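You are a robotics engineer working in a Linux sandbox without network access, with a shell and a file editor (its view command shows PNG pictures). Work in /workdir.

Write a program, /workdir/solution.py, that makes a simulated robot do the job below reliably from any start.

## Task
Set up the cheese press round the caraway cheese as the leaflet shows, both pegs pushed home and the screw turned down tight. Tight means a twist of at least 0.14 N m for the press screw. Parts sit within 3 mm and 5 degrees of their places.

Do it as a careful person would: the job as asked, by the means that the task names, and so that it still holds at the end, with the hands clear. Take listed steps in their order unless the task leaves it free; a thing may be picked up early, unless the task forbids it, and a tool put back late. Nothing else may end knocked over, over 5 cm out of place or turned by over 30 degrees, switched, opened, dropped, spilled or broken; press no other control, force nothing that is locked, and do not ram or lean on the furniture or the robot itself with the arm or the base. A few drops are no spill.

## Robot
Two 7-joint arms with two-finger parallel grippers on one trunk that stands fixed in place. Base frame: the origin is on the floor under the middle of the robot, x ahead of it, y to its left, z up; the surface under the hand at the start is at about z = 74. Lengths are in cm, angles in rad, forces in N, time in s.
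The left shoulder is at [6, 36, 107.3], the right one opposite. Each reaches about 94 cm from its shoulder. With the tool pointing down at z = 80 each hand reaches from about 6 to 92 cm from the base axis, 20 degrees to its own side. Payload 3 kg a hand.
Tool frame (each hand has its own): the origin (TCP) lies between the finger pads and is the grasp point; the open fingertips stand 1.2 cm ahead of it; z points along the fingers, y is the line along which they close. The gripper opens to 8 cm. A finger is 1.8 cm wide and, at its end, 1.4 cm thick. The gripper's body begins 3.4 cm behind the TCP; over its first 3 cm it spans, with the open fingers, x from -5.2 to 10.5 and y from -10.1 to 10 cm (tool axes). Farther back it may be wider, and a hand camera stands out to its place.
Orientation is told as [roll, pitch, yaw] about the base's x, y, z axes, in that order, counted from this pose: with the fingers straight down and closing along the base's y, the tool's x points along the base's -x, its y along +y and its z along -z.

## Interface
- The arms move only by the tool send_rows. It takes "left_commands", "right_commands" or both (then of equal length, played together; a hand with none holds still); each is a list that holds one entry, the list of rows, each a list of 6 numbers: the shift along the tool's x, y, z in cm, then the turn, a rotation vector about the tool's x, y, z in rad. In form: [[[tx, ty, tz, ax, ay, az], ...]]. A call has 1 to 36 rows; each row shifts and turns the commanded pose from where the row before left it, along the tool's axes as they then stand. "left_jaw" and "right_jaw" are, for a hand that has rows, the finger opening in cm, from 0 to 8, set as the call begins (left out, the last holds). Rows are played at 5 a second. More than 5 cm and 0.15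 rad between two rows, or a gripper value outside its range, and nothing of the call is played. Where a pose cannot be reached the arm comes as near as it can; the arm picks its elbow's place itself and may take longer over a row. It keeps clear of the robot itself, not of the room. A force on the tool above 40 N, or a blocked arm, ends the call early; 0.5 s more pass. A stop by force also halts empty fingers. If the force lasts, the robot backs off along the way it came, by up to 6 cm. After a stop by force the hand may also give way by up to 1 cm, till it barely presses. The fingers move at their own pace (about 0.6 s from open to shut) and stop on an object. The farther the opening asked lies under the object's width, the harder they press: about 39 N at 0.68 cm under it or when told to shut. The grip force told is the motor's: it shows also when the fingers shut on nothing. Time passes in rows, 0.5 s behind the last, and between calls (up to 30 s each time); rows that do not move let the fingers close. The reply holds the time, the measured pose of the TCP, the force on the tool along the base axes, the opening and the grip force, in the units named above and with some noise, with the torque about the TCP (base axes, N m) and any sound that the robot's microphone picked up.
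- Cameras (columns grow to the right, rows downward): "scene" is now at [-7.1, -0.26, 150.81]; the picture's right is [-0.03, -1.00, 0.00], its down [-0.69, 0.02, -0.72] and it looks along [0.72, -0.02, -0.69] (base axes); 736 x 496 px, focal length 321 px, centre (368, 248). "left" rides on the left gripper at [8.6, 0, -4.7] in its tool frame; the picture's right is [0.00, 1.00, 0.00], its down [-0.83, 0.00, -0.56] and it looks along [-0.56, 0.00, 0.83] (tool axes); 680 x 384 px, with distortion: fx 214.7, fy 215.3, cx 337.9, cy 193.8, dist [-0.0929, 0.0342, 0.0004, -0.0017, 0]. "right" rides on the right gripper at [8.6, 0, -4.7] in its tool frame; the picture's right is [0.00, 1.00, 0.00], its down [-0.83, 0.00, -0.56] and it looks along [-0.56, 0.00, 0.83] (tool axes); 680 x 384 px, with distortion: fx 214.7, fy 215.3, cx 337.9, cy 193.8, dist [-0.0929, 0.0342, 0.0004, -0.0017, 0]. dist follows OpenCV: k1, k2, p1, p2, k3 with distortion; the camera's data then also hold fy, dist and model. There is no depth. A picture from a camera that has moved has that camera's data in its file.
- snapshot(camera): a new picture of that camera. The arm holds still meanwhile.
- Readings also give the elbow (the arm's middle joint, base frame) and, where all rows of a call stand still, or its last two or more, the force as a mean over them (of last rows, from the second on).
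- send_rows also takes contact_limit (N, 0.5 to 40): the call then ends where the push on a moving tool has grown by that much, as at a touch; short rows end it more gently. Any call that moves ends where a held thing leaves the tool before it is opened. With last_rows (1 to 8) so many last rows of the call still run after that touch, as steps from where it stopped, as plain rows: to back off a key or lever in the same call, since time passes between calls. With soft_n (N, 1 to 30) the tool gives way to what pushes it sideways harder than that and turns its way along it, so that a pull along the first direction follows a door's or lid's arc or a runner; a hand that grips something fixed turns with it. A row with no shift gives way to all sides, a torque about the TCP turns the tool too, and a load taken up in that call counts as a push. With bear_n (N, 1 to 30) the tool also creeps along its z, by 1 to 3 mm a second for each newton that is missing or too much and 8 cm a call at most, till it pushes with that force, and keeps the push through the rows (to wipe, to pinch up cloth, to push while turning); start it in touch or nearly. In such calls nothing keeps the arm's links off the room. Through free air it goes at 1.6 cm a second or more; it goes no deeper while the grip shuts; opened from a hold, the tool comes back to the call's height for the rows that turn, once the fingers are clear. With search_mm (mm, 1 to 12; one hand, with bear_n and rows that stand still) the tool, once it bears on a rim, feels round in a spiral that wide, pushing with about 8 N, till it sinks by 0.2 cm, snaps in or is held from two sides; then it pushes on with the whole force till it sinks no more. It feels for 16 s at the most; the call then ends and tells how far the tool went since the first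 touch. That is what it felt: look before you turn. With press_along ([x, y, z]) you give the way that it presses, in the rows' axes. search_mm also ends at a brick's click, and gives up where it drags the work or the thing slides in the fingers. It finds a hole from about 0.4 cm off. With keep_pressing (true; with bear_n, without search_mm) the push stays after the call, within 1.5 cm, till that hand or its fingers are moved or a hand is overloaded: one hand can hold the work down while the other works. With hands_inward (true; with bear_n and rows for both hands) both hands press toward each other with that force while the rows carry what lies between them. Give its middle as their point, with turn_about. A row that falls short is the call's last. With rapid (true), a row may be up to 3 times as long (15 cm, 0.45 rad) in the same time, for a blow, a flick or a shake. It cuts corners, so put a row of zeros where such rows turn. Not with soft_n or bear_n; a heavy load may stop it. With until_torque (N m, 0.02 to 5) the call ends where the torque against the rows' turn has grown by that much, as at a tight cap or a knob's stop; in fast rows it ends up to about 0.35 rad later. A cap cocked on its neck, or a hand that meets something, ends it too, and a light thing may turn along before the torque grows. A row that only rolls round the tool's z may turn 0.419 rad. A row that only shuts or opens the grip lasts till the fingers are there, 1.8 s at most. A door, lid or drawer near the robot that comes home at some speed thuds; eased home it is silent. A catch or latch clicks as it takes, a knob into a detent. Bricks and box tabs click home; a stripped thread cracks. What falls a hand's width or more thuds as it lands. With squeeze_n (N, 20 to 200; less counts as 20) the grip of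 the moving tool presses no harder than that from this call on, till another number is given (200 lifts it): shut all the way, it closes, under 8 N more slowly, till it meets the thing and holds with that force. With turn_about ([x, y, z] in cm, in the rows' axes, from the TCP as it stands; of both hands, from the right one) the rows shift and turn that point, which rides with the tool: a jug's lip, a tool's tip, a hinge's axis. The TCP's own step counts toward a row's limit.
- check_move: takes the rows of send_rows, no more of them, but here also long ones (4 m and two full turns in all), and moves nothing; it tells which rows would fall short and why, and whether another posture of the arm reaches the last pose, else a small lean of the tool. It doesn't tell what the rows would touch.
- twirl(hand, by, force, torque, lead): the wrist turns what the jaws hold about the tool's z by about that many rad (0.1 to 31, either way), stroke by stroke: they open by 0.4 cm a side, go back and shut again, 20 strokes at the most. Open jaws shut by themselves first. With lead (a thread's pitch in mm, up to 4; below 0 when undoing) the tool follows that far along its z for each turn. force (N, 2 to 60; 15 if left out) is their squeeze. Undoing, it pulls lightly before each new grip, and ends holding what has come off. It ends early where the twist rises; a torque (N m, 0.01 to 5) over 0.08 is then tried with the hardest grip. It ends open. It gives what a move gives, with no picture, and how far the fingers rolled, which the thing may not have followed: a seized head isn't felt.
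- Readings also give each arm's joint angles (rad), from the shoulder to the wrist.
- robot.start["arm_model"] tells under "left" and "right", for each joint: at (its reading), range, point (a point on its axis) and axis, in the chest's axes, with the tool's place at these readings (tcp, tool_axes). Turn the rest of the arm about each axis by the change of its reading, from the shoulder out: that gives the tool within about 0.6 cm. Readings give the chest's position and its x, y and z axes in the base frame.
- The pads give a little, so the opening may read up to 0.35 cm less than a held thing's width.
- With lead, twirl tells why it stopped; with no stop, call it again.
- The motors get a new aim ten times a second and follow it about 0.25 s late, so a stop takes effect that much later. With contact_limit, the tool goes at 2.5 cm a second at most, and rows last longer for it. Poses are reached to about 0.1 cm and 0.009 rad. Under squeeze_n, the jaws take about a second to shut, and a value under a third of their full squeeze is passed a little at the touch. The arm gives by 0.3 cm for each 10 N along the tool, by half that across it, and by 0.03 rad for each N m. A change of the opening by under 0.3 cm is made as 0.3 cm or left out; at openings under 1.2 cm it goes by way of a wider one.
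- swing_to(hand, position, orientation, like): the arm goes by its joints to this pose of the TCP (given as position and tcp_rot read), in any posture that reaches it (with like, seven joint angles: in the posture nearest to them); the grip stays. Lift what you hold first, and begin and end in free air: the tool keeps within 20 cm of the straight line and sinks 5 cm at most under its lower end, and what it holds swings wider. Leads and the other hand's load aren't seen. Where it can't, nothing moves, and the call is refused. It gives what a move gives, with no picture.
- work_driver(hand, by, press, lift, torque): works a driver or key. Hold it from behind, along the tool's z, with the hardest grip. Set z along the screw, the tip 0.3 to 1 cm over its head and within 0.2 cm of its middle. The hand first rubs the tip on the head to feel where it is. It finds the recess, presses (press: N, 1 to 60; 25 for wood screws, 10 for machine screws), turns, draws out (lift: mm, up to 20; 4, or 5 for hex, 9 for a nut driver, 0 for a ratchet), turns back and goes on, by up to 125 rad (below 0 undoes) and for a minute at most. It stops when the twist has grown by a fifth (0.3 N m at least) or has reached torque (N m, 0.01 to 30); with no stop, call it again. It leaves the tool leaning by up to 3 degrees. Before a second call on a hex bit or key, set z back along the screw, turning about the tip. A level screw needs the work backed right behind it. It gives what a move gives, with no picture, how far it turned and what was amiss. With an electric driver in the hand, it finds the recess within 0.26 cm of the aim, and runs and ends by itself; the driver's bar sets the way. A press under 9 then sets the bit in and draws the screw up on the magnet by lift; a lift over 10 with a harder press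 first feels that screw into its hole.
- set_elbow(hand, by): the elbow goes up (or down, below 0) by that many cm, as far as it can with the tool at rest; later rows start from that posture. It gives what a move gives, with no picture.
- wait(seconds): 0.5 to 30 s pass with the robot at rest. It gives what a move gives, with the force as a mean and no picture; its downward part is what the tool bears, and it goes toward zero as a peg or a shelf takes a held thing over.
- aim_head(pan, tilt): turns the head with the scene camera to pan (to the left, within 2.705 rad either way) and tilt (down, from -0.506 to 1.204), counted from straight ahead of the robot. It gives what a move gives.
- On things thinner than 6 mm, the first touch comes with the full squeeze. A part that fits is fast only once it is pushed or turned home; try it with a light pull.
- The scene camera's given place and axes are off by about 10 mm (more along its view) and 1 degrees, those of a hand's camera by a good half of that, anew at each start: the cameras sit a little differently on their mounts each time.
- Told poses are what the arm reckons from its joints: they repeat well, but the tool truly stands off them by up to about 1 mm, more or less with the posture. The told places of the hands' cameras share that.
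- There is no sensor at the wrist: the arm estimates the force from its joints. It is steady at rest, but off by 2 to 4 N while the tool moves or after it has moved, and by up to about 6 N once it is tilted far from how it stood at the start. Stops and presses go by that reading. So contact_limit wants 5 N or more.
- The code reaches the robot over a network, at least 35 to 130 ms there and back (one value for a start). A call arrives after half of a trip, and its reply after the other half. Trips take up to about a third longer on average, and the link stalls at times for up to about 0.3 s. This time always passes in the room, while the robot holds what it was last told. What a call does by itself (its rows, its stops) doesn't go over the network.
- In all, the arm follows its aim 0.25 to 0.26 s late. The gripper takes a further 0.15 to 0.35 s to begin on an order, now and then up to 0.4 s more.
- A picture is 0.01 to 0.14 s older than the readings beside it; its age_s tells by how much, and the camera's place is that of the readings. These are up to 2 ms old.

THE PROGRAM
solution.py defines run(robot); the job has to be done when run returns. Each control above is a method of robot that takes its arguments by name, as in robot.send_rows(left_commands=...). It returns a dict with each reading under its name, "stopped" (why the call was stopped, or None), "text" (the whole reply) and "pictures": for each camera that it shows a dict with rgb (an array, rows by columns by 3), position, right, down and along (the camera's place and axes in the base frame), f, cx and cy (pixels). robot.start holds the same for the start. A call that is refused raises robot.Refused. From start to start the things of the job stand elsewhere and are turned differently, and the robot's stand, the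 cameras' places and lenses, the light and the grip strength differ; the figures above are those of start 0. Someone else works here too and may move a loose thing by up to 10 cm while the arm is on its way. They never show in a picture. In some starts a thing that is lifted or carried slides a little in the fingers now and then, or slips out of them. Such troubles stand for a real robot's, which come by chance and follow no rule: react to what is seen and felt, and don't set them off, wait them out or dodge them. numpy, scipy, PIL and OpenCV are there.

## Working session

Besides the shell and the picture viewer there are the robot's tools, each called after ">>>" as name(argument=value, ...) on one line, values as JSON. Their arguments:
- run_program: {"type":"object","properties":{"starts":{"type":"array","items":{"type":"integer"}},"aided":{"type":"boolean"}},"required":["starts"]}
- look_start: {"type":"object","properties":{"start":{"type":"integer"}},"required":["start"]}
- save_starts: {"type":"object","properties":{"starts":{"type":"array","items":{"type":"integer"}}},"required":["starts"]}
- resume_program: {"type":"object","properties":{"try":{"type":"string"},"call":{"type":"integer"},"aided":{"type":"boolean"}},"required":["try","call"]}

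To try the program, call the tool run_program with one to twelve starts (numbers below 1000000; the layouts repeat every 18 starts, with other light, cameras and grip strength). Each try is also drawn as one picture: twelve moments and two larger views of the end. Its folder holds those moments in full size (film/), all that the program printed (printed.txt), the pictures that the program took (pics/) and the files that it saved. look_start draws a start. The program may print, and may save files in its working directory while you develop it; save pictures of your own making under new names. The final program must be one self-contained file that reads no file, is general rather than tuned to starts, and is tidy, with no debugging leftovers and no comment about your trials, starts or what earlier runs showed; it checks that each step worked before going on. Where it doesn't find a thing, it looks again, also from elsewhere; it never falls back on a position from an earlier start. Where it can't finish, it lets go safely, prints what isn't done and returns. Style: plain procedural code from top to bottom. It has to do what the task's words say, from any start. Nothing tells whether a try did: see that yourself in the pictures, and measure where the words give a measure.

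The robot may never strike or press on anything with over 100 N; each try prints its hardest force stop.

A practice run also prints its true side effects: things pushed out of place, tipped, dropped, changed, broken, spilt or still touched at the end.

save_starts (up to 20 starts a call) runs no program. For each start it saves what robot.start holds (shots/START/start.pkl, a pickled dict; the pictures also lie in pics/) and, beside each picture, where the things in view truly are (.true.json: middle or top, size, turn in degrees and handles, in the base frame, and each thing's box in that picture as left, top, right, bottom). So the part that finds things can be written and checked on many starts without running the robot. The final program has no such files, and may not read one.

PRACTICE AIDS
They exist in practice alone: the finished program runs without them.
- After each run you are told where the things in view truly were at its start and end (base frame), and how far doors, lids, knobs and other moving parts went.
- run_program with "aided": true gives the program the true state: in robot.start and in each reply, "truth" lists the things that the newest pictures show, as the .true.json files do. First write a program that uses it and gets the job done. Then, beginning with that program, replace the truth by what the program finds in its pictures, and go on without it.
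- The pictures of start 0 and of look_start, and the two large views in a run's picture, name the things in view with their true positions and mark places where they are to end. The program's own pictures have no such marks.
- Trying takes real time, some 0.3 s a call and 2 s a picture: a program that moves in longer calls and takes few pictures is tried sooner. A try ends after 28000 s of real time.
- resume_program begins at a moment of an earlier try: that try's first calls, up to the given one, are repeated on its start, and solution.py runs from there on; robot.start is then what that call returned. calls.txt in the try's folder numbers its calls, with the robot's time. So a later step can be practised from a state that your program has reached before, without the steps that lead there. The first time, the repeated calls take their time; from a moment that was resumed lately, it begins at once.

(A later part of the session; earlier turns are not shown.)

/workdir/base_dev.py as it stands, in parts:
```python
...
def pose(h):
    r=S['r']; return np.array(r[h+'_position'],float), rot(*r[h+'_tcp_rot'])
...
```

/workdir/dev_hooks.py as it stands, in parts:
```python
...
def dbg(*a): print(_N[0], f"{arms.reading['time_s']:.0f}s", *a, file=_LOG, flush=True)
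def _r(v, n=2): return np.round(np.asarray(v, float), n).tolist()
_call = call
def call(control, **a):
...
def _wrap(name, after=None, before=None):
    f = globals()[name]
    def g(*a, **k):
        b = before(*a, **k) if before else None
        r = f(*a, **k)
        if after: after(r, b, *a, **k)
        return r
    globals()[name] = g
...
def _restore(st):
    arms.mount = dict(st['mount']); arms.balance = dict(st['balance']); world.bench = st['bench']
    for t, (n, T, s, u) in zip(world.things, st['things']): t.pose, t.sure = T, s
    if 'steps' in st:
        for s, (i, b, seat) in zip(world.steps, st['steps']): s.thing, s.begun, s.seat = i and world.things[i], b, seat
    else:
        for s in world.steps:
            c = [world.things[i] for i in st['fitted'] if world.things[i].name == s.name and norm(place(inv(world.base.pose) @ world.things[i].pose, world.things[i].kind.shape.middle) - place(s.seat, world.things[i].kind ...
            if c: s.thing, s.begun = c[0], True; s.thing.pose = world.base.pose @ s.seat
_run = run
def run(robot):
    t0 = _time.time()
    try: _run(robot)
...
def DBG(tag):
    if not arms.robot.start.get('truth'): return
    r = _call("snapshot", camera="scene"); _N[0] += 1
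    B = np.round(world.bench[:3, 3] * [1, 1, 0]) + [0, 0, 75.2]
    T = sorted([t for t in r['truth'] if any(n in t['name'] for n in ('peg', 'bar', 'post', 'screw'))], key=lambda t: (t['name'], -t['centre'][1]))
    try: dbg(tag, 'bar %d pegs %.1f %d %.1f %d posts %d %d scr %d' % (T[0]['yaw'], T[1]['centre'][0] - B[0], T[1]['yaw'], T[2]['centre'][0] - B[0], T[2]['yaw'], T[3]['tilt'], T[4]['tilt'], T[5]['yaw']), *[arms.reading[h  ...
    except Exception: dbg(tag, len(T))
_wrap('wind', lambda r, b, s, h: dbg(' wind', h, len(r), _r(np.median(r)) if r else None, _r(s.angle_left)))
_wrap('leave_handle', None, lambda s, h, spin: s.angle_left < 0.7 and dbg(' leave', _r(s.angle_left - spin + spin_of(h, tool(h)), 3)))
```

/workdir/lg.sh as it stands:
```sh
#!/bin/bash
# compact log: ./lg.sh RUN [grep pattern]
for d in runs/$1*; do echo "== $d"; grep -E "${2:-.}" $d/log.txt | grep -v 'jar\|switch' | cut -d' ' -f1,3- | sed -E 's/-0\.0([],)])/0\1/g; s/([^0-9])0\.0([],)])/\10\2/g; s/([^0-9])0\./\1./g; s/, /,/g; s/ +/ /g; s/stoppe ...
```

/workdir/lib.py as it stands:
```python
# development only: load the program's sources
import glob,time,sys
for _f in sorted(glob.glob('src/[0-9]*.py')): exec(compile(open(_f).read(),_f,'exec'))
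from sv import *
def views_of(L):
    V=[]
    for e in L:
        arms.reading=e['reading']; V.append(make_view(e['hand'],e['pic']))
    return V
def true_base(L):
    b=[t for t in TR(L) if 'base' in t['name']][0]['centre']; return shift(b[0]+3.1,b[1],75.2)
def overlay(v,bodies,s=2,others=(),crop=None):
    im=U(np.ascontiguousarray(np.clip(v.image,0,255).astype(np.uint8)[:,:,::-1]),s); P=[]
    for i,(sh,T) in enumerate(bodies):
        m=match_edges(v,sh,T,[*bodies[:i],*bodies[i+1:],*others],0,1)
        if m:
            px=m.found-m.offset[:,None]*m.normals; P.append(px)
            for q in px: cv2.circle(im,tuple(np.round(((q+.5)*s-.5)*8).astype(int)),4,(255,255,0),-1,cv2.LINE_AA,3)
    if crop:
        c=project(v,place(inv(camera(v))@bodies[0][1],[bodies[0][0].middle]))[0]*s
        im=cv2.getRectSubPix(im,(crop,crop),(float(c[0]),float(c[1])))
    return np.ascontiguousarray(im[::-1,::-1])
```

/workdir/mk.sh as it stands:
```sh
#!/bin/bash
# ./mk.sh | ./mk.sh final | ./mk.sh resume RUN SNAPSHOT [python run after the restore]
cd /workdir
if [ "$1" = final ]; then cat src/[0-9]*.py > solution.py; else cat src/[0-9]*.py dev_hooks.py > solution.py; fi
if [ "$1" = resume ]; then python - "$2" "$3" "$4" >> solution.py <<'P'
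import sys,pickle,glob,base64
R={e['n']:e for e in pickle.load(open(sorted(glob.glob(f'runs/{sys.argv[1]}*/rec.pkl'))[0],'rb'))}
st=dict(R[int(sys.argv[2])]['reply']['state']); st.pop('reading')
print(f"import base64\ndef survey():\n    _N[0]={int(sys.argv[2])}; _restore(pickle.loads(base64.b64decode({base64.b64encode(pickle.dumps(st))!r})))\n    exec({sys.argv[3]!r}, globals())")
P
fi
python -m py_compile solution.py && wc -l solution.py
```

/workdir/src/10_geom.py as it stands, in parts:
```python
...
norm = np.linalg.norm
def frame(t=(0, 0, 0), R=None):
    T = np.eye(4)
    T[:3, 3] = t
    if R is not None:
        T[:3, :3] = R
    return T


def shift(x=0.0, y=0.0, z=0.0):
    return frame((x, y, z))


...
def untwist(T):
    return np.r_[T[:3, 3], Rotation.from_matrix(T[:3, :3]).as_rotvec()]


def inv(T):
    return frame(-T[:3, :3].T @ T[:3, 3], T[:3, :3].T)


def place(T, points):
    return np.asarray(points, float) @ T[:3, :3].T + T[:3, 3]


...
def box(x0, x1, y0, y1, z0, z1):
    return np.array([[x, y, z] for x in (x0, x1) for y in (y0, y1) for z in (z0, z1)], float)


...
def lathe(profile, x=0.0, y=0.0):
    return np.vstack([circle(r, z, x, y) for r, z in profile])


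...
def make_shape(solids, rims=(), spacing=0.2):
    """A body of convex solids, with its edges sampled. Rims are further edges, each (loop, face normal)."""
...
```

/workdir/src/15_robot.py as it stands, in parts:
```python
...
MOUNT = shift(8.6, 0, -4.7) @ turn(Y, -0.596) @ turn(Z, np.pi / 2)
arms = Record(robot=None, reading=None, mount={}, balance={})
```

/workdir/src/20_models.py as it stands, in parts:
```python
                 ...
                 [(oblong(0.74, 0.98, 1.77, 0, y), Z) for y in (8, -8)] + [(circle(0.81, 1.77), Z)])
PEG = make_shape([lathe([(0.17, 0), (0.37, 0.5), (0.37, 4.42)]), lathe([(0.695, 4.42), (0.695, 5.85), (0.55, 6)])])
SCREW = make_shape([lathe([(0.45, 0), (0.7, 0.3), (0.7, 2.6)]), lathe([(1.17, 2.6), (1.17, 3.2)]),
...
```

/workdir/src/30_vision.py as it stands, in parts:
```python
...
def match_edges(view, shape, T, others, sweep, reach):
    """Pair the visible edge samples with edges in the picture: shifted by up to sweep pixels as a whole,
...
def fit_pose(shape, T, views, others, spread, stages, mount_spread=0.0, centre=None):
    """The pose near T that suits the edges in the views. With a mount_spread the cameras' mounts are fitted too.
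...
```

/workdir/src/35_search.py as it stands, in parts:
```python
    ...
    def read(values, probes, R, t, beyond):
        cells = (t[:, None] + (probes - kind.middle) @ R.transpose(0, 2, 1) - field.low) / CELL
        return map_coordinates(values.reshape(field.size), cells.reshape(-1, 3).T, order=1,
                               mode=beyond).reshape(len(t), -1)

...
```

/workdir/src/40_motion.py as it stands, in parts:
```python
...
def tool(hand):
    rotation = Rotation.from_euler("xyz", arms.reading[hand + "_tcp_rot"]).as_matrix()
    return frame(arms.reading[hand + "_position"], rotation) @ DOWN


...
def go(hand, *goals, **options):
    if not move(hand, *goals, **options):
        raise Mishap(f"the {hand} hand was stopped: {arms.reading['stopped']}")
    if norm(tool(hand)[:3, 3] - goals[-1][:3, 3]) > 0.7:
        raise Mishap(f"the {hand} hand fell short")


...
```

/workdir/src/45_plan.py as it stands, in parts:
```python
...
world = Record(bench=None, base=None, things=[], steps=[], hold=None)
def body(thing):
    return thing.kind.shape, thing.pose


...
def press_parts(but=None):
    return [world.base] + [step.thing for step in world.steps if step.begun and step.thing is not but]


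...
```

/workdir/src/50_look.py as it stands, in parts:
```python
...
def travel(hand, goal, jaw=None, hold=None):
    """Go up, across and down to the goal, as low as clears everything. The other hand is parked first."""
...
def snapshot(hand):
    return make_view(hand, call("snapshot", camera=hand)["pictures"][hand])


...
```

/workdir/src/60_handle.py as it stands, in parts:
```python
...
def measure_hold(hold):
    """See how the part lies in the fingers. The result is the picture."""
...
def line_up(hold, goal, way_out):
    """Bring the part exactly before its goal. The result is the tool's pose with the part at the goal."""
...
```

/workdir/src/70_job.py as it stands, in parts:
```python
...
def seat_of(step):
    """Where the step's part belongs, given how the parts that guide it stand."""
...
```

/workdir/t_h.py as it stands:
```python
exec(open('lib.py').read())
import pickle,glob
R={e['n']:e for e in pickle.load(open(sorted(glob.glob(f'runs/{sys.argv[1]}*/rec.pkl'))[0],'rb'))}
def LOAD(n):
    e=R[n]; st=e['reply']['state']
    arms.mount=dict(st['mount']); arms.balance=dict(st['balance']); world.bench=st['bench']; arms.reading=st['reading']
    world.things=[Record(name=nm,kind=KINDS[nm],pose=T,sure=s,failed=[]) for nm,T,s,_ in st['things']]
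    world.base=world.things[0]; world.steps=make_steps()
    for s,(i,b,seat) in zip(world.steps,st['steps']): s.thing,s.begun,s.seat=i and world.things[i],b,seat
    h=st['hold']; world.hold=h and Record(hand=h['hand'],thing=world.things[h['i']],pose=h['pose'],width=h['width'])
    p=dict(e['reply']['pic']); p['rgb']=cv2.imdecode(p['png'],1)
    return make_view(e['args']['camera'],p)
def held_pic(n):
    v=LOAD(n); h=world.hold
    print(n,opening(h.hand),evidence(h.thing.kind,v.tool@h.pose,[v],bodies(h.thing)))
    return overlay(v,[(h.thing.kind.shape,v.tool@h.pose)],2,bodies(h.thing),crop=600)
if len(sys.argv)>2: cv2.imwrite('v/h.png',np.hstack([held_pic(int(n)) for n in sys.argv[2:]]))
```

```bash
cd /workdir; for s in 1 3 4 6 14 16; do tail -1 runs/022_start$s/log.txt; done; ./lg.sh 022_start1/ . 130 | grep -n '' | awk -F: '{print $2}' | awk '$1>=195' | head -70
```

```text
685 1183s end 1277 s real
5125 7805s end 6798 s real
446 828s end 1100 s real
159 353s end 491 s real
214 471s end 763 s real
518 1089s end 1306 s real
== runs/022_start1/calls.txt
== runs/022_start1/film
== runs/022_start1/film.png
== runs/022_start1/log.txt
== runs/022_start1/pics
== runs/022_start1/printed.txt
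== runs/022_start1/rec.pkl
== runs/022_start1/solution.pygrep: runs/022_start1/calls.txt/log.txt: Not a directory
grep: runs/022_start1/film/log.txt: No such file or directory
grep: runs/022_start1/film.png/log.txt: Not a directory
grep: runs/022_start1/log.txt/log.txt: Not a directory
grep: runs/022_start1/pics/log.txt: No such file or directory
grep: runs/022_start1/printed.txt/log.txt: Not a directory
grep: runs/022_start1/rec.pkl/log.txt: Not a directory
grep: runs/022_start1/solution.py/log.txt: Not a directory
```

```bash
cd /workdir && cat > lg.sh <<'P'
#!/bin/bash
# compact log: ./lg.sh RUN[_startS] [grep pattern] [width] [from] [to]
D=runs/$1; [ -d $D ] || D=$(ls -d runs/$1*)
for d in $D; do echo "== $d"; grep -E "${2:-.}" $d/log.txt | awk -v a=${4:-0} -v b=${5:-99999} '$1+0>=a && $1+0<=b' | grep -v 'jar\|switch' | cut -d' ' -f1,3- | sed -E 's/-0\.0([],)])/0\1/g; s/([^0-9])0\.0([],)])/\10\2/g; s/([^0-9])0\./\1./g; s/, /,/g; s/ +/ /g; s/stopped: stopped in/stop/; s/: the force on the tool changed.*//' | cut -c1-${3:-170}; done
P
./lg.sh 022_start1 . 120 150 420 | head -75
```

```text
== runs/022_start1
150 confirm [.98,.85] [-.04,.03,-.01,0,0,0]
152 picked 5.74 5.78 [-.02,.01,.05,0,0,0]
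154 truth pressing board [8.48,23.51,5.58] (-90.0,0)
154 held .99 [.03,.01,-.07,0,0,0]
158 truth pressing board [.08,-.09,16.88] (-90.0,0)
158 held .98 [0,0,0,0,0,0]
158 drift [0,0,0] [0,0,0]
159 push short -.01 [.03,0,-.01] [2.0,-2.0,2.0]
163 truth pressing board [.18,.01,10.48] (-90.0,0)
167 inspect pre[.09,.06,.0]
167 PLAN crossbar [('left',.8,3.58,0)]
170 confirm [.97,.94] [.04,.02,-.08,0,.01,0]
172 picked 3.59 3.58 [0,.02,.04,-.01,0,0]
174 truth press crossbar [.98,23.51,5.78] (-90.0,0)
174 held .97 [-.02,.03,-.07,0,0,0]
178 truth press crossbar [-.02,.01,17.18] (-90.0,0)
178 held .9 [0,0,-.01,0,0,0]
178 drift [.02,-.01,-.03] [0,-.001,0]
179 stop row 19 (left hand)
179 push short .05 [.02,.02,.05] [1.0,-1.0,0]
183 truth press crossbar [.08,.01,12.78] (-90.0,0)
187 inspect cro[.04,.05,.01]
187 PLAN peg [('left',1.5,1.39,0)]
190 confirm [.89,1.0] [-.07,-.02,.01,0,-.01,0]
192 picked 1.23 1.39 [-.03,0,-.01,0,0,0]
194 truth press peg [-9.52,-16.99,5.68] (-91.0,90)
194 held .83 [.18,.02,-.06,0,.04,0]
198 truth press peg [-5.52,8.11,13.98] (-90.0,89)
198 held .79 [-.01,.01,0,0,0,0]
198 drift [-.04,-.02,.01] [.001,-.003,.001]
199 stop row 9 (left hand)
199 push short 3.39 [-3.39,-.06,.02] [0,2.0,1.0]
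201 truth press peg [-5.72,8.01,13.98] (-89.0,89)
201 held .8 [-.01,0,.01,0,0,0]
201 drift [.06,-.03,-.01] [.001,0,-.003]
202 stop row 9 (left hand)
202 push short 3.5 [-3.5,-.06,-.04] [-4.0,1.0,-1.0]
204 push short -.22 [.22,-.05,.03] [-1.0,2.0,1.0]
205 text: ['heard: thud']
208 truth whey cup [-6.92,.01,3.98] (179.0,4)
208 truth drain board [-1.02,.01,6.18] (-90.0,4)
208 truth press post [.28,8.01,9.38] (-90.0,4)
208 truth press post [.28,-8.09,9.38] (-90.0,4)
208 truth caraway cheese [.68,-.19,8.38] (-93.0,4)
208 truth pressing board [.38,.01,10.68] (-90.0,4)
208 truth press crossbar [.58,.01,12.98] (-89.0,4)
208 truth press peg [-16.62,8.01,.08] (-106.0,101)
208 truth cheese press base [-3.32,.01,3.58] (-90.0,4)
212 inspect peg?[.08,.11,.02]
228 found peg [-16.62,8.04,.08] [-.98,.1,-.19]
228 PLAN peg [('left',1.7,1.39,10)]
230 confirm [.93,1.0] [0,.02,-.03,0,0,0]
232 picked 1.25 1.39 [.01,.02,-.08,0,0,.01]
234 truth press peg [-16.62,8.01,4.08] (-106.0,101)
234 held .87 [.04,.01,.01,0,.01,-.01]
238 truth press peg [-5.62,8.01,14.48] (-89.0,89)
238 held .88 [-.02,.01,-.01,0,-.01,0]
238 drift [.06,.04,-.03] [.001,.001,.001]
239 stop row 20 (left hand)
239 push short 1.0 [-1.0,.03,-.07] [-1.0,-1.0,1.0]
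241 truth pressing board [.58,.01,10.68] (-90.0,4)
241 held .87 [.02,.01,-.01,0,-.01,0]
241 drift [.04,.05,.02] [-.001,0,-.001]
242 stop row 18 (left hand)
242 push short 1.23 [-1.23,-.01,-.04] [-2.0,0,0]
244 stop row 13 (left hand)
244 push short -1.45 [1.45,.02,-.46] [-2.0,-1.0,-6.0]
248 truth whey cup [-6.62,.11,3.98] (178.0,4)
248 truth drain board [-.82,.01,6.18] (-91.0,4)
248 truth press post [.58,8.01,9.38] (-91.0,4)
248 truth caraway cheese [1.08,-.19,8.38] (-94.0,4)
248 truth press crossbar [.88,.01,12.98] (-91.0,4)
248 truth press peg [.18,8.11,14.28] (-87.0,86)
248 truth cheese press base [-3.12,.01,3.58] (-91.0,4)
```

```bash
cd /workdir && for s in 3 16 4; do a=$(grep -m1 'PLAN peg' runs/022_start$s/log.txt | cut -d' ' -f1); grep survey runs/022_start$s/log.txt; ./lg.sh 022_start$s 'peg|held|drift|push|stop|RECOV|base|thud' 100 $a $((a+48)) | head -34; done
```

```text
37 54s survey [65.05, 10.97, 75.25] []
== runs/022_start3
217 PLAN peg [('left',1.3,1.39,0)]
225 truth press peg [-9.55,-16.87,5.55] (-92.0,90)
225 held .86 [.04,-.04,-.02,0,.04,0]
229 truth press peg [-5.55,8.03,13.75] (-89.0,88)
229 held .84 [-.03,-.01,.01,0,-.01,0]
229 drift [.07,.06,-.03] [-.001,0,0]
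230 push short -.28 [.28,.07,.05] [-1.0,-1.0,0]
234 truth press peg [-.45,8.13,13.95] (-89.0,90)
238 inspect peg[.01,.06,.02]
238 PLAN peg [('right',1.2,1.39,0)]
245 truth press peg [-9.55,-23.87,5.55] (-92.0,90)
245 held .85 [-.02,-.04,.09,0,.03,.01]
249 truth press peg [-5.65,-7.97,13.65] (-90.0,87)
249 held .77 [-.05,-.02,.01,0,-.02,0]
249 drift [-.07,0,.01] [.004,.002,.001]
250 push short -.29 [.29,.07,.08] [0,2.0,0]
255 truth press peg [-.45,-7.87,13.95] (-90.0,90)
259 inspect peg[.04,-.08,.01]
265 held .85 [-.15,-.03,.1,0,.04,0]
37 60s survey [70.0, 6.03, 75.2] []
== runs/022_start16
178 PLAN peg [('left',1.3,1.39,0)]
185 truth press peg [-9.5,-17.03,5.6] (-92.0,90)
185 held .93 [.13,.03,.04,0,.04,.01]
189 truth press peg [-5.6,8.17,13.8] (-90.0,89)
189 held .83 [-.02,0,.01,0,0,0]
189 drift [-.03,-.06,.02] [.001,-.001,.001]
190 push short -.18 [.18,.09,.03] [-1.0,-1.0,0]
194 truth press peg [-.4,8.07,14.0] (-90.0,90)
198 inspect peg[.08,-.05,.0]
198 PLAN peg [('right',1.2,1.39,0)]
206 truth press peg [-9.4,-24.03,5.6] (-92.0,91)
206 held .89 [.08,0,-.01,0,.01,.01]
210 truth press peg [-5.5,-8.03,13.9] (-90.0,88)
210 held .87 [-.01,-.01,0,0,0,0]
210 drift [0,-.01,.02] [-.001,.001,0]
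211 stop row 9 (right hand)
211 push short 3.51 [-3.51,-.01,.05] [-2.0,0,1.0]
213 held .87 [-.02,0,.01,0,0,0]
213 drift [.03,0,.05] [0,0,.004]
214 stop row 8 (right hand)
214 push short 3.58 [-3.58,.05,.04] [-2.0,1.0,0]
216 push short -.3 [.3,-.02,0] [1.0,1.0,0]
217 text: ['heard: thud,thud']
220 truth press peg [-11.7,13.37,.6] (-54.0,85)
220 truth press peg [-11.0,-9.03,2.2] (-155.0,47)
220 truth cheese press base [-3.3,-.03,3.5] (-90.0,4)
224 inspect peg?[.05,-.01,.01]
37 59s survey [75.01, 10.97, 75.1] []
== runs/022_start4
224 PLAN peg [('left',1.3,1.39,0)]
231 truth press peg [-9.41,-16.77,5.7] (-91.0,91)
231 held .84 [.05,.05,-.06,0,.04,0]
235 truth press peg [-5.51,8.13,14.0] (-89.0,88)
235 held .83 [-.03,.02,.02,0,-.01,0]
235 drift [-.1,.01,.1] [.002,-.003,-.001]
236 push short -.24 [.24,.04,.05] [-2.0,-2.0,-1.0]
240 truth press peg [-.31,8.03,14.1] (-89.0,90)
244 inspect peg[.05,-.14,.01]
244 PLAN peg [('right',1.5,1.39,15)]
251 truth press peg [-9.41,-23.97,5.7] (-91.0,91)
251 held .78 [.13,.09,-.08,0,.03,0]
255 truth press peg [-5.61,-7.77,14.2] (-89.0,89)
255 held .76 [-.02,.03,.01,0,0,0]
255 drift [.12,-.05,-.07] [.001,-.002,-.002]
256 push short -.24 [.24,-.08,.01] [0,2.0,-1.0]
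261 truth press peg [-.31,-7.97,14.1] (-90.0,90)
265 inspect peg[.06,-.06,.0]
271 RECOVER the screw can't be made out in the fingers
```

```bash
cd /workdir && cat > t_peg.py <<'P'
import sys
A=sys.argv[1:]; ims=[]
for run,n in zip(A[::2],A[1::2]):
    sys.argv=['',run]; exec(open('t_h.py').read())
    v=LOAD(int(n)); h=world.hold
    m=arms.mount[h.hand]; print(run,n,h.hand,'mount',np.round(untwist(inv(MOUNT)@m),3),'hold',np.round(h.pose[:3,3],2),np.round(h.pose[:3,2],3))
    T=v.tool@h.pose
    im=overlay(v,[(PEG,T)]+[body(t) for t in press_parts(h.thing)],6,[],crop=560)
    raw=overlay(v,[(make_shape([box(-.01,.01,-.01,.01,2.99,3.01)]),T)],6,[],crop=560)
    ims.append(np.vstack([im,raw]))
cv2.imwrite('v/h.png',np.hstack(ims))
P
python t_peg.py 022_start3 225 022_start16 210 022_start16 213
```

```text
<function run at 0x7fbce0c636a0> 225 left mount [-0.413  0.708  1.141  0.     0.007 -0.   ] hold [5.8  0.   0.45] [-1.  0. -0.]
<function run at 0x7fbce0c63ec0> 210 right mount [-0.192  0.124 -0.34  -0.001 -0.005  0.001] hold [5.89 0.06 0.36] [-1.    -0.009  0.013]
<function run at 0x7fbce0c63e20> 213 right mount [-0.192  0.124 -0.34  -0.001 -0.005  0.001] hold [5.88 0.05 0.36] [-1.    -0.01   0.012]
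```

View /workdir/v/h.png

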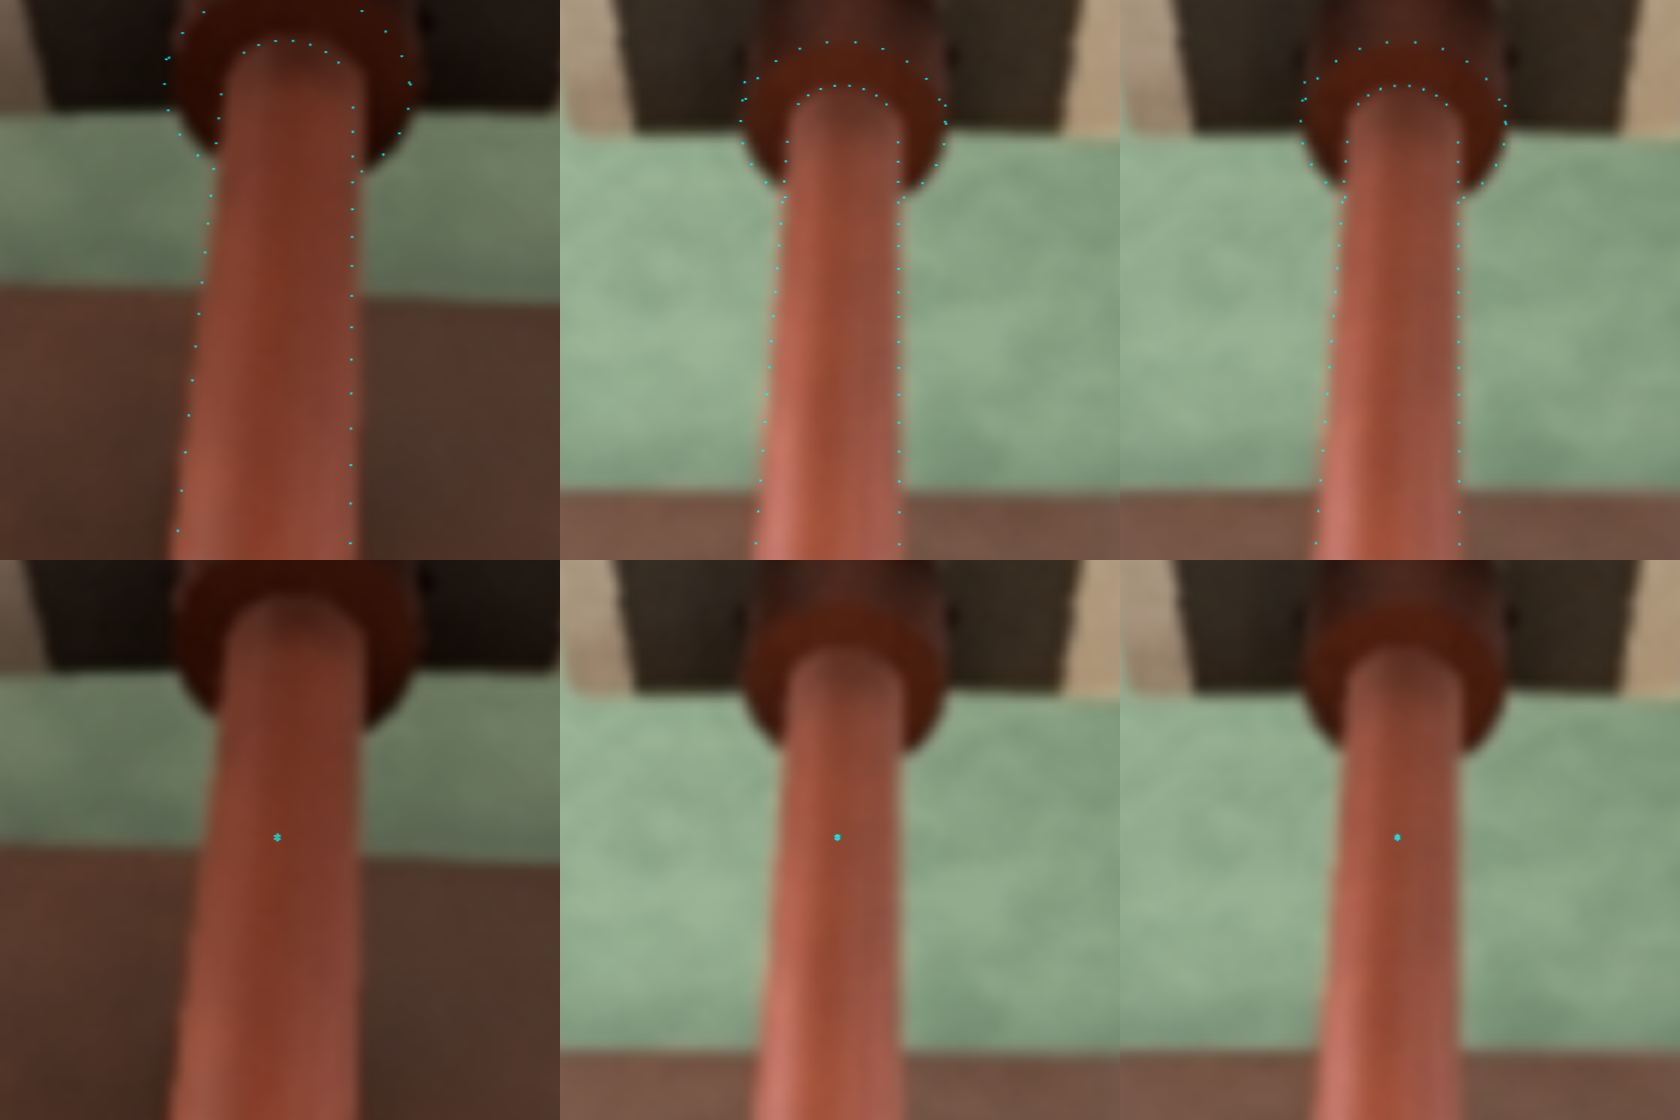

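```bash
cd /workdir && cat > t_peg2.py <<'P'
import sys
A=sys.argv[1:]; ims=[]
for rn,n in zip(A[::2],A[1::2]):
    sys.argv=['',rn]; exec(open('t_h.py').read())
    v=LOAD(int(n)); h=world.hold
    T=v.tool@h.pose
    ims.append(overlay(v,[(make_shape([box(-.01,.01,-.01,.01,-.71,-.7)]),T),(PEG,T)]+[body(t) for t in press_parts(h.thing)],4,[],crop=700))
cv2.imwrite('v/h.png',np.hstack(ims))
P
python t_peg2.py 022_start16 210 022_start1 198
```

```text
(no output)
```

View /workdir/v/h.png

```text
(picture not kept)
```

```bash
cd /workdir && export OMP_NUM_THREADS=1 OPENBLAS_NUM_THREADS=1
cat > t_pegcal.py <<'P'
import sys,re
sys.argv=['','022_start16']; exec(open('t_h.py').read())
D=[]
for rn in ['021_start0','021_start5','022_start1','022_start3','022_start4','022_start16']:
    R={e['n']:e for e in pickle.load(open(f'runs/{rn}/rec.pkl','rb'))}
    L=open(f'runs/{rn}/log.txt').read().split('\n'); want=False; k=0
    for l in L:
        if 'PLAN' in l: want='PLAN peg' in l
        if want and ' held' in l and k<2:
            n=int(l.split()[0]); v=LOAD(n); want=False; k+=1
            tr=min([t for t in R[n]['reply']['truth'] if 'peg' in t['name']],key=lambda t:norm(np.array(t['centre'])-v.tool[:3,3]))
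            D.append((rn,n,v,world.hold.pose,dict(arms.mount),tr)); del R[n]
def P(r,rt,c,R_,hl,L=6): return make_shape([lathe([(rt,0),(r,c),(r,L-hl)]),lathe([(R_,L-hl),(R_,L-.15),(.55,L)])],spacing=.1)
def test(*p,show=False):
    sh=P(*p); out=[]
    for rn,n,v,H,m,tr in D:
        arms.mount=m
        T=fit_pose(sh,v.tool@H,[v],[],(0.5, 0.05, 0.5, 0.015, 0.2, 0.015),[(6,4),(2,3),(0,3),(0,2)],centre=inv(H))
        mm=match_edges(v,sh,T,[],0,3); w=mm.strength*mm.length
        d=place(T,[0,0,3])-tr['centre']
        out.append([*d,T[2,2],np.sqrt(np.average(np.minimum(mm.offset**2,2),weights=w)),*(place(v.tool@H,[0,0,3])-tr['centre'])])
        if show: print(rn,n,tr['tilt'],np.round(out[-1],2))
    out=np.array(out); print(p,np.round(out.mean(0),3),np.round(out.std(0),3)[:4])
    return out
if __name__=='__main__':
    test(.37,.17,.5,.695,1.58,show=True)
    for p in [(.385,.17,.5,.695,1.58),(.4,.17,.5,.695,1.58),(.4,.2,.5,.7,1.58),(.4,.2,.6,.7,1.58),(.4,.2,.4,.7,1.58),(.39,.19,.5,.7,1.5),(.39,.19,.5,.7,1.6),(.39,.19,.5,.68,1.6)]: test(*p)
P
python t_pegcal.py
```

```text
021_start0 214 91 [ 0.03  0.13  0.08 -0.03  0.46 -0.04  0.09  0.04]
021_start0 234 90 [-0.02  0.1  -0.01 -0.02  0.53 -0.12  0.07 -0.02]
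021_start5 209 91 [ 0.07  0.    0.19 -0.04  0.43 -0.02 -0.01 -0.04]
021_start5 229 90 [ 0.11 -0.02  0.21 -0.04  0.44  0.01  0.07  0.08]
022_start1 194 90 [ 0.21  0.03  0.04 -0.03  0.36  0.02  0.03 -0.14]
022_start1 234 101 [ 0.13 -0.01  0.03 -0.2   0.35  0.09 -0.01  0.02]
022_start3 225 90 [ 0.14  0.    0.19 -0.04  0.45  0.08 -0.02  0.03]
022_start3 245 90 [-0.03  0.04  0.27 -0.05  0.57 -0.03  0.02  0.27]
022_start4 231 91 [-0.06 -0.14  0.15 -0.04  0.46 -0.13 -0.07 -0.03]
022_start4 251 91 [ 0.17 -0.26 -0.05 -0.03  0.61  0.02 -0.13 -0.22]
022_start16 185 90 [ 0.17  0.04  0.13 -0.03  0.34  0.02  0.1   0.05]
022_start16 206 91 [ 0.03  0.08  0.19 -0.04  0.43 -0.07  0.11  0.12]
(0.37, 0.17, 0.5, 0.695, 1.58) [ 0.08   0.     0.118 -0.049  0.454 -0.016  0.021  0.013] [0.087 0.101 0.096 0.047]
(0.385, 0.17, 0.5, 0.695, 1.58) [-0.022 -0.     0.014 -0.029  0.42  -0.016  0.021  0.013] [0.09  0.097 0.092 0.05 ]
(0.4, 0.17, 0.5, 0.695, 1.58) [-0.123 -0.001 -0.088 -0.008  0.483 -0.016  0.021  0.013] [0.093 0.093 0.094 0.053]
(0.4, 0.2, 0.5, 0.7, 1.58) [-0.153 -0.002 -0.118 -0.002  0.478 -0.016  0.021  0.013] [0.094 0.093 0.096 0.054]
(0.4, 0.2, 0.6, 0.7, 1.58) [-0.121 -0.002 -0.093 -0.006  0.509 -0.016  0.021  0.013] [0.09  0.093 0.095 0.053]
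(0.4, 0.2, 0.4, 0.7, 1.58) [-0.174 -0.001 -0.134  0.001  0.553 -0.016  0.021  0.013] [0.096 0.093 0.098 0.054]
(0.39, 0.19, 0.5, 0.7, 1.5) [-0.079 -0.001 -0.063 -0.022  0.526 -0.016  0.021  0.013] [0.091 0.093 0.091 0.05 ]
(0.39, 0.19, 0.5, 0.7, 1.6) [-0.076 -0.001 -0.036 -0.017  0.445 -0.016  0.021  0.013] [0.09  0.095 0.096 0.051]
(0.39, 0.19, 0.5, 0.68, 1.6) [-0.066  0.    -0.02  -0.017  0.476 -0.016  0.021  0.013] [0.09  0.095 0.099 0.051]
```

```bash
cd /workdir && sed -i 's/lathe(\[(0.17, 0), (0.37, 0.5), (0.37, 4.42)\])/lathe([(0.17, 0), (0.385, 0.5), (0.385, 4.42)])/' src/20_models.py && python - <<'P'
p='dev_hooks.py'; s=open(p).read()
a=s.index("    if 'steps' in st:"); b=s.index("_run = run")
s=s[:a]+'''    for s, (i, b, seat) in zip(world.steps, st['steps']): s.thing, s.begun, s.seat = i and world.things[i], b, seat
    h = st['hold']; world.hold = h and Record(hand=h['hand'], thing=world.things[h['i']], pose=h['pose'], width=h['width'])
def TRUE(*names):
    r = _call("snapshot", camera="scene"); _N[0] += 1
    B = np.round(world.bench[:3, 3] * [1, 1, 0]) + [0, 0, 75.2]
    return ' '.join(f"{t['name'].split()[-1][:4]}{_r(np.array(t['centre']) - B, 1)}{t['yaw']:.0f}/{t['tilt']}".replace(' ', '') for n in names
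                    for t in sorted(r['truth'], key=lambda t: t['centre'][1])[:] if n.strip('+-') in t['name'] and (n[-1] not in '+-' or (t['centre'][1] > B[1]) == (n[-1] == '+')))
'''+s[b:]
a=s.index("def DBG"); b=s.index("_wrap('wind'")
s=s[:a]+s[b:]
open(p,'w').write(s)
P
cat > x1.py <<'P'
hold=world.hold; hand=hold.hand; step=world.steps[8]; goal=seat_of(step); way=5.1*goal[:3,2]
measure_hold(hold)
travel(hand, frame(way) @ goal @ inv(hold.pose), hold=hold)
T0=line_up(hold,goal,way)
dbg('at',TRUE('peg-','post-','crossbar'))
for dy,dz in [(0,0),(0,-.15),(0,-.3),(0,.15),(0,.3),(0,.45),(.15,0),(.3,0),(.45,0),(-.15,0),(-.3,0),(-.45,0),(0,0)]:
    T=shift(0,dy,dz)@T0
    go(hand,shift(x=-5.6,z=.3)@T,shift(x=-5.1)@T,step=.3)
    a=TRUE('peg-')
    go(hand,shift(x=-2.75)@T,step=.25); call('wait',seconds=.5); f=arms.reading[hand+'_force']
    snapshot(hand)
    dbg('X',dy,dz,a,TRUE('peg-','post-','crossbar','base'),f)
    go(hand,shift(x=-5.1)@T,step=.25)
raise SystemExit
P
./mk.sh resume 022_start16 206 "$(cat x1.py)"
```

```text
1429 solution.py
```

>>> resume_program(try="022_start16", call=206, aided=true)

```text
start 16: the program ran to its end; ended at 469 s after 12 calls; force stops 0; side effects: none; picture: runs/023_start16/film.png
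truly, at the start (base frame, cm): whey cup middle [70.0, -23.0, 76.7], turned -90.0 degrees; drain board middle [61.4, 29.5, 76.6], turned -90.0 degrees; press post middle [78.0, -10.5, 81.7], turned -90.0 degrees; press post middle [78.0, -17.0, 81.7], turned -90.0 degrees; caraway cheese middle [70.0, -13.0, 76.9], turned -90.0 degrees; pressing board middle [78.5, 29.5, 76.6], turned -90.0 degrees; press crossbar middle [71.0, 29.5, 76.9], turned -90.0 degrees; press peg middle [60.5, -11.0, 76.8], turned -90.0 degrees; press peg middle [60.5, -18.0, 76.8], turned -90.0 degrees; press screw middle [76.0, -29.7, 76.1], turned 35.0 degrees; cheese press base middle [66.9, 6.0, 78.2], turned -90.0 degrees; dark work board middle [69.0, 6.0, 75.9], turned -90.0 degrees
truly, at the end (base frame, cm): whey cup middle [63.2, 6.1, 78.3], turned -134.0 degrees; drain board middle [69.0, 6.0, 81.0], turned -90.0 degrees; press post middle [70.1, 14.1, 84.3], turned -90.0 degrees; press post middle [70.0, -2.0, 84.3], turned -90.0 degrees; caraway cheese middle [70.0, 6.1, 83.3], turned -90.0 degrees; pressing board middle [70.1, 6.1, 85.6], turned -90.0 degrees; press crossbar middle [70.1, 6.0, 87.9], turned -90.0 degrees; press peg middle [69.6, 14.1, 89.2], turned -90.0 degrees; press peg middle [60.4, -14.7, 75.8], turned 84.0 degrees; press screw middle [76.0, -29.7, 76.1], turned 35.0 degrees
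truly, parts that move: hall light switch turns from 0 (shut) to 14 (open) degrees: 14 at the start, 14 to 14 on the way, 14 at the end
Giving up: send_rows was refused: row 3 steps farther than a row can; nothing moved.
Not done: peg not in place, screw not in place, screw not tight.
```

```bash
cd /workdir && ./lg.sh 023_start16 . 200 | head; python - <<'P'
import pickle,numpy as np
for e in pickle.load(open('runs/023_start16/rec.pkl','rb')):
    a=e['args']; r=e['reply']; k=[k for k in a if 'commands' in k]
    print(e['n'],e['control'],k and len(a[k[0]][0]),r.get('right_position'),r.get('right_tcp_rot'),r.get('right_width'))
P
tail -12 runs/023_start16/calls.txt | cut -c1-200
```

```text
== runs/023_start16
207 held .91 [.02,0,.03,0,-.01,.01]
214 text: ['heard: thud']
217 end 65 s real
207 snapshot [] None None None
208 send_rows 18 [57.75, -17.88, 115.7] [0.046, 0.026, 3.122] 1.26
209 send_rows 36 [58.74, -14.21, 115.83] [0.046, 0.061, 2.681] 1.26
210 send_rows 36 [59.67, -10.52, 115.93] [0.078, 0.391, 2.348] 1.26
211 send_rows 36 [59.69, -10.69, 105.01] [0.078, 0.391, 2.346] 1.26
212 send_rows 36 [59.72, -10.86, 94.15] [0.078, 0.389, 2.346] 1.26
213 send_rows 28 [59.8, -10.96, 85.72] [0.078, 0.391, 2.346] 1.26
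214 send_rows 2 [59.79, -10.96, 85.72] [0.078, 0.389, 2.346] 2.94
215 send_rows 12 [58.58, -9.0, 91.23] [0.078, 0.389, 2.346] 2.94
216 send_rows 1 [58.58, -9.02, 91.2] [0.078, 0.389, 2.346] 2.94
217 send_rows 21 [39.88, -37.92, 103.03] [-0.002, 0.0, -0.005] 2.94
206 415.5 s snapshot
207 415.6 s snapshot
208 421.3 s send_rows
209 429.1 s send_rows
210 437.0 s send_rows
211 445.0 s send_rows
212 452.9 s send_rows
213 459.1 s send_rows
214 460.3 s send_rows
215 463.3 s send_rows
216 464.1 s send_rows
217 469.2 s send_rows
```

```bash
cd /workdir && sed -i 's/^measure_hold(hold)$/measure_hold(hold); goal=min((goal@S for S in ALL_ROUND),key=lambda G:(G@inv(hold.pose))[2,2])/' x1.py && ./mk.sh resume 022_start16 206 "$(cat x1.py)"
```

```text
1429 solution.py
```

>>> resume_program(try="022_start16", call=206, aided=true)

```text
start 16: the program ran to its end; ended at 530 s after 97 calls; force stops 0; side effects: press peg2 is still touched; picture: runs/024_start16/film.png
truly, at the start (base frame, cm): whey cup middle [70.0, -23.0, 76.7], turned -90.0 degrees; drain board middle [61.4, 29.5, 76.6], turned -90.0 degrees; press post middle [78.0, -10.5, 81.7], turned -90.0 degrees; press post middle [78.0, -17.0, 81.7], turned -90.0 degrees; caraway cheese middle [70.0, -13.0, 76.9], turned -90.0 degrees; pressing board middle [78.5, 29.5, 76.6], turned -90.0 degrees; press crossbar middle [71.0, 29.5, 76.9], turned -90.0 degrees; press peg middle [60.5, -11.0, 76.8], turned -90.0 degrees; press peg middle [60.5, -18.0, 76.8], turned -90.0 degrees; press screw middle [76.0, -29.7, 76.1], turned 35.0 degrees; cheese press base middle [66.9, 6.0, 78.2], turned -90.0 degrees; dark work board middle [69.0, 6.0, 75.9], turned -90.0 degrees
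truly, at the end (base frame, cm): whey cup middle [63.2, 6.1, 78.3], turned -134.0 degrees; drain board middle [69.0, 6.0, 81.0], turned -90.0 degrees; press post middle [70.1, 14.1, 84.3], turned -89.0 degrees; press post middle [69.9, -2.0, 84.3], turned -90.0 degrees; caraway cheese middle [70.1, 6.1, 83.3], turned -90.0 degrees; pressing board middle [70.1, 6.0, 85.6], turned -90.0 degrees; press crossbar middle [70.0, 6.0, 87.9], turned -90.0 degrees; press peg middle [69.6, 14.1, 89.2], turned -91.0 degrees; press peg middle [64.6, -1.9, 89.4], turned -91.0 degrees; press screw middle [76.0, -29.8, 76.1], turned 35.0 degrees; cheese press base middle [66.9, 6.0, 78.2], turned -90.0 degrees; dark work board middle [69.0, 6.0, 75.9], turned -90.0 degrees; cheese press leaflet middle [95.8, 5.0, 87.3], turned -93.0 degrees
```

```bash
cd /workdir && ./lg.sh 024_start16 'X|at|held|drift' 200 | head -24
```

```text
== runs/024_start16
207 held .91 [.02,0,.03,0,-.01,.01]
211 held .87 [-.03,-.01,.02,0,-.01,0]
211 drift [.02,.01,.02] [-.001,.001,-.002]
212 at peg[-5.5,-8.0,13.8]-90/89 post[0,-8.0,9.1]-90/0 cros[.1,0,12.7]-90/0
218 X 0 0 peg[-5.4,-8.0,13.9]-90/90 peg[-3.1,-8.0,14.0]-90/90 post[0,-8.0,9.1]-90/0 cros[.1,0,12.7]-90/0 base[-3.1,0,3.0]-90/0 [-1.5,.8,.1]
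225 X 0 -.15 peg[-5.5,-7.9,13.8]-90/90 peg[-3.1,-7.9,13.9]-90/92 post[.1,-8.0,9.1]-90/0 cros[.1,0,12.7]-90/0 base[-3.1,0,3.0]-90/0 [-.1,.4,.3]
232 X 0 -.3 peg[-5.5,-7.9,13.8]-90/92 peg[-3.1,-8.0,13.9]-91/94 post[.1,-8.0,9.1]-90/0 cros[.1,0,12.7]-90/0 base[-3.1,0,3.0]-90/0 [-.9,0,-.9]
239 X 0 .15 peg[-5.4,-7.9,14.3]-91/94 peg[-3.1,-8.0,14.3]-90/94 post[.3,-8.0,9.2]-89/3 cros[.3,0,12.8]-89/0 base[-3.1,0,3.0]-90/0 [.4,.8,-.3]
246 X 0 .3 peg[-5.4,-8.0,14.4]-91/94 peg[-3.1,-8.0,14.5]-90/94 post[.3,-8.0,9.2]-89/3 cros[.3,0,12.8]-89/1 base[-3.1,0,3.0]-90/0 [-.7,.7,-.6]
253 X 0 .45 peg[-5.4,-7.9,14.6]-91/94 peg[-3.0,-7.9,14.6]-90/94 post[.3,-8.0,9.2]-90/3 cros[.3,0,12.8]-88/1 base[-3.1,0,3.0]-90/0 [.1,.8,-.4]
260 X .15 0 peg[-5.4,-7.8,14.1]-91/94 peg[-3.1,-7.8,14.1]-91/94 post[.1,-8.0,9.1]-90/1 cros[.2,0,12.7]-89/1 base[-3.1,0,3.0]-90/0 [.6,-1.6,.3]
267 X .3 0 peg[-5.4,-7.6,14.1]-91/93 peg[-3.0,-7.6,14.1]-91/93 post[.3,-8.0,9.2]-90/4 cros[.4,0,12.8]-88/1 base[-3.1,0,3.0]-90/0 [-1.9,.2,-.8]
274 X .45 0 peg[-5.4,-7.5,14.1]-91/93 peg[-3.1,-7.5,14.1]-90/93 post[.3,-8.0,9.2]-90/3 cros[.3,0,12.8]-88/2 base[-3.1,0,3.0]-90/0 [-.9,-.2,.7]
281 X -.15 0 peg[-5.5,-8.1,14.1]-91/93 peg[-3.1,-8.1,14.1]-91/93 post[.1,-8.0,9.1]-90/2 cros[.2,0,12.7]-89/2 base[-3.1,0,3.0]-90/0 [.7,.4,-1.1]
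288 X -.3 0 peg[-5.5,-8.2,14.1]-90/94 peg[-3.1,-8.3,14.2]-91/93 post[.3,-8.0,9.2]-90/3 cros[.3,0,12.8]-88/2 base[-3.1,0,3.0]-90/0 [-.3,-.4,-1.6]
295 X -.45 0 peg[-5.4,-8.4,14.2]-91/93 peg[-3.2,-8.4,14.2]-91/93 post[.2,-8.0,9.1]-89/3 cros[.3,0,12.7]-89/3 base[-3.1,0,3.0]-90/0 [.2,.6,.1]
302 X 0 0 peg[-5.4,-7.9,14.2]-91/94 peg[-3.1,-8.0,14.0]-91/93 post[.1,-8.0,9.1]-90/0 cros[.1,0,12.7]-90/0 base[-3.1,0,3.0]-90/0 [-.7,.7,-1.0]
 exec("hold=world.hold; hand=hold.hand; step=world.steps[8]; goal=seat_of(step); way=5.1*goal[:3,2]\nmeasure_hold(hold); goal=min((goal@S for S in ALL_ROUND),key=lambda G:(G@inv(hold.pose))[2,2])\ntra
```

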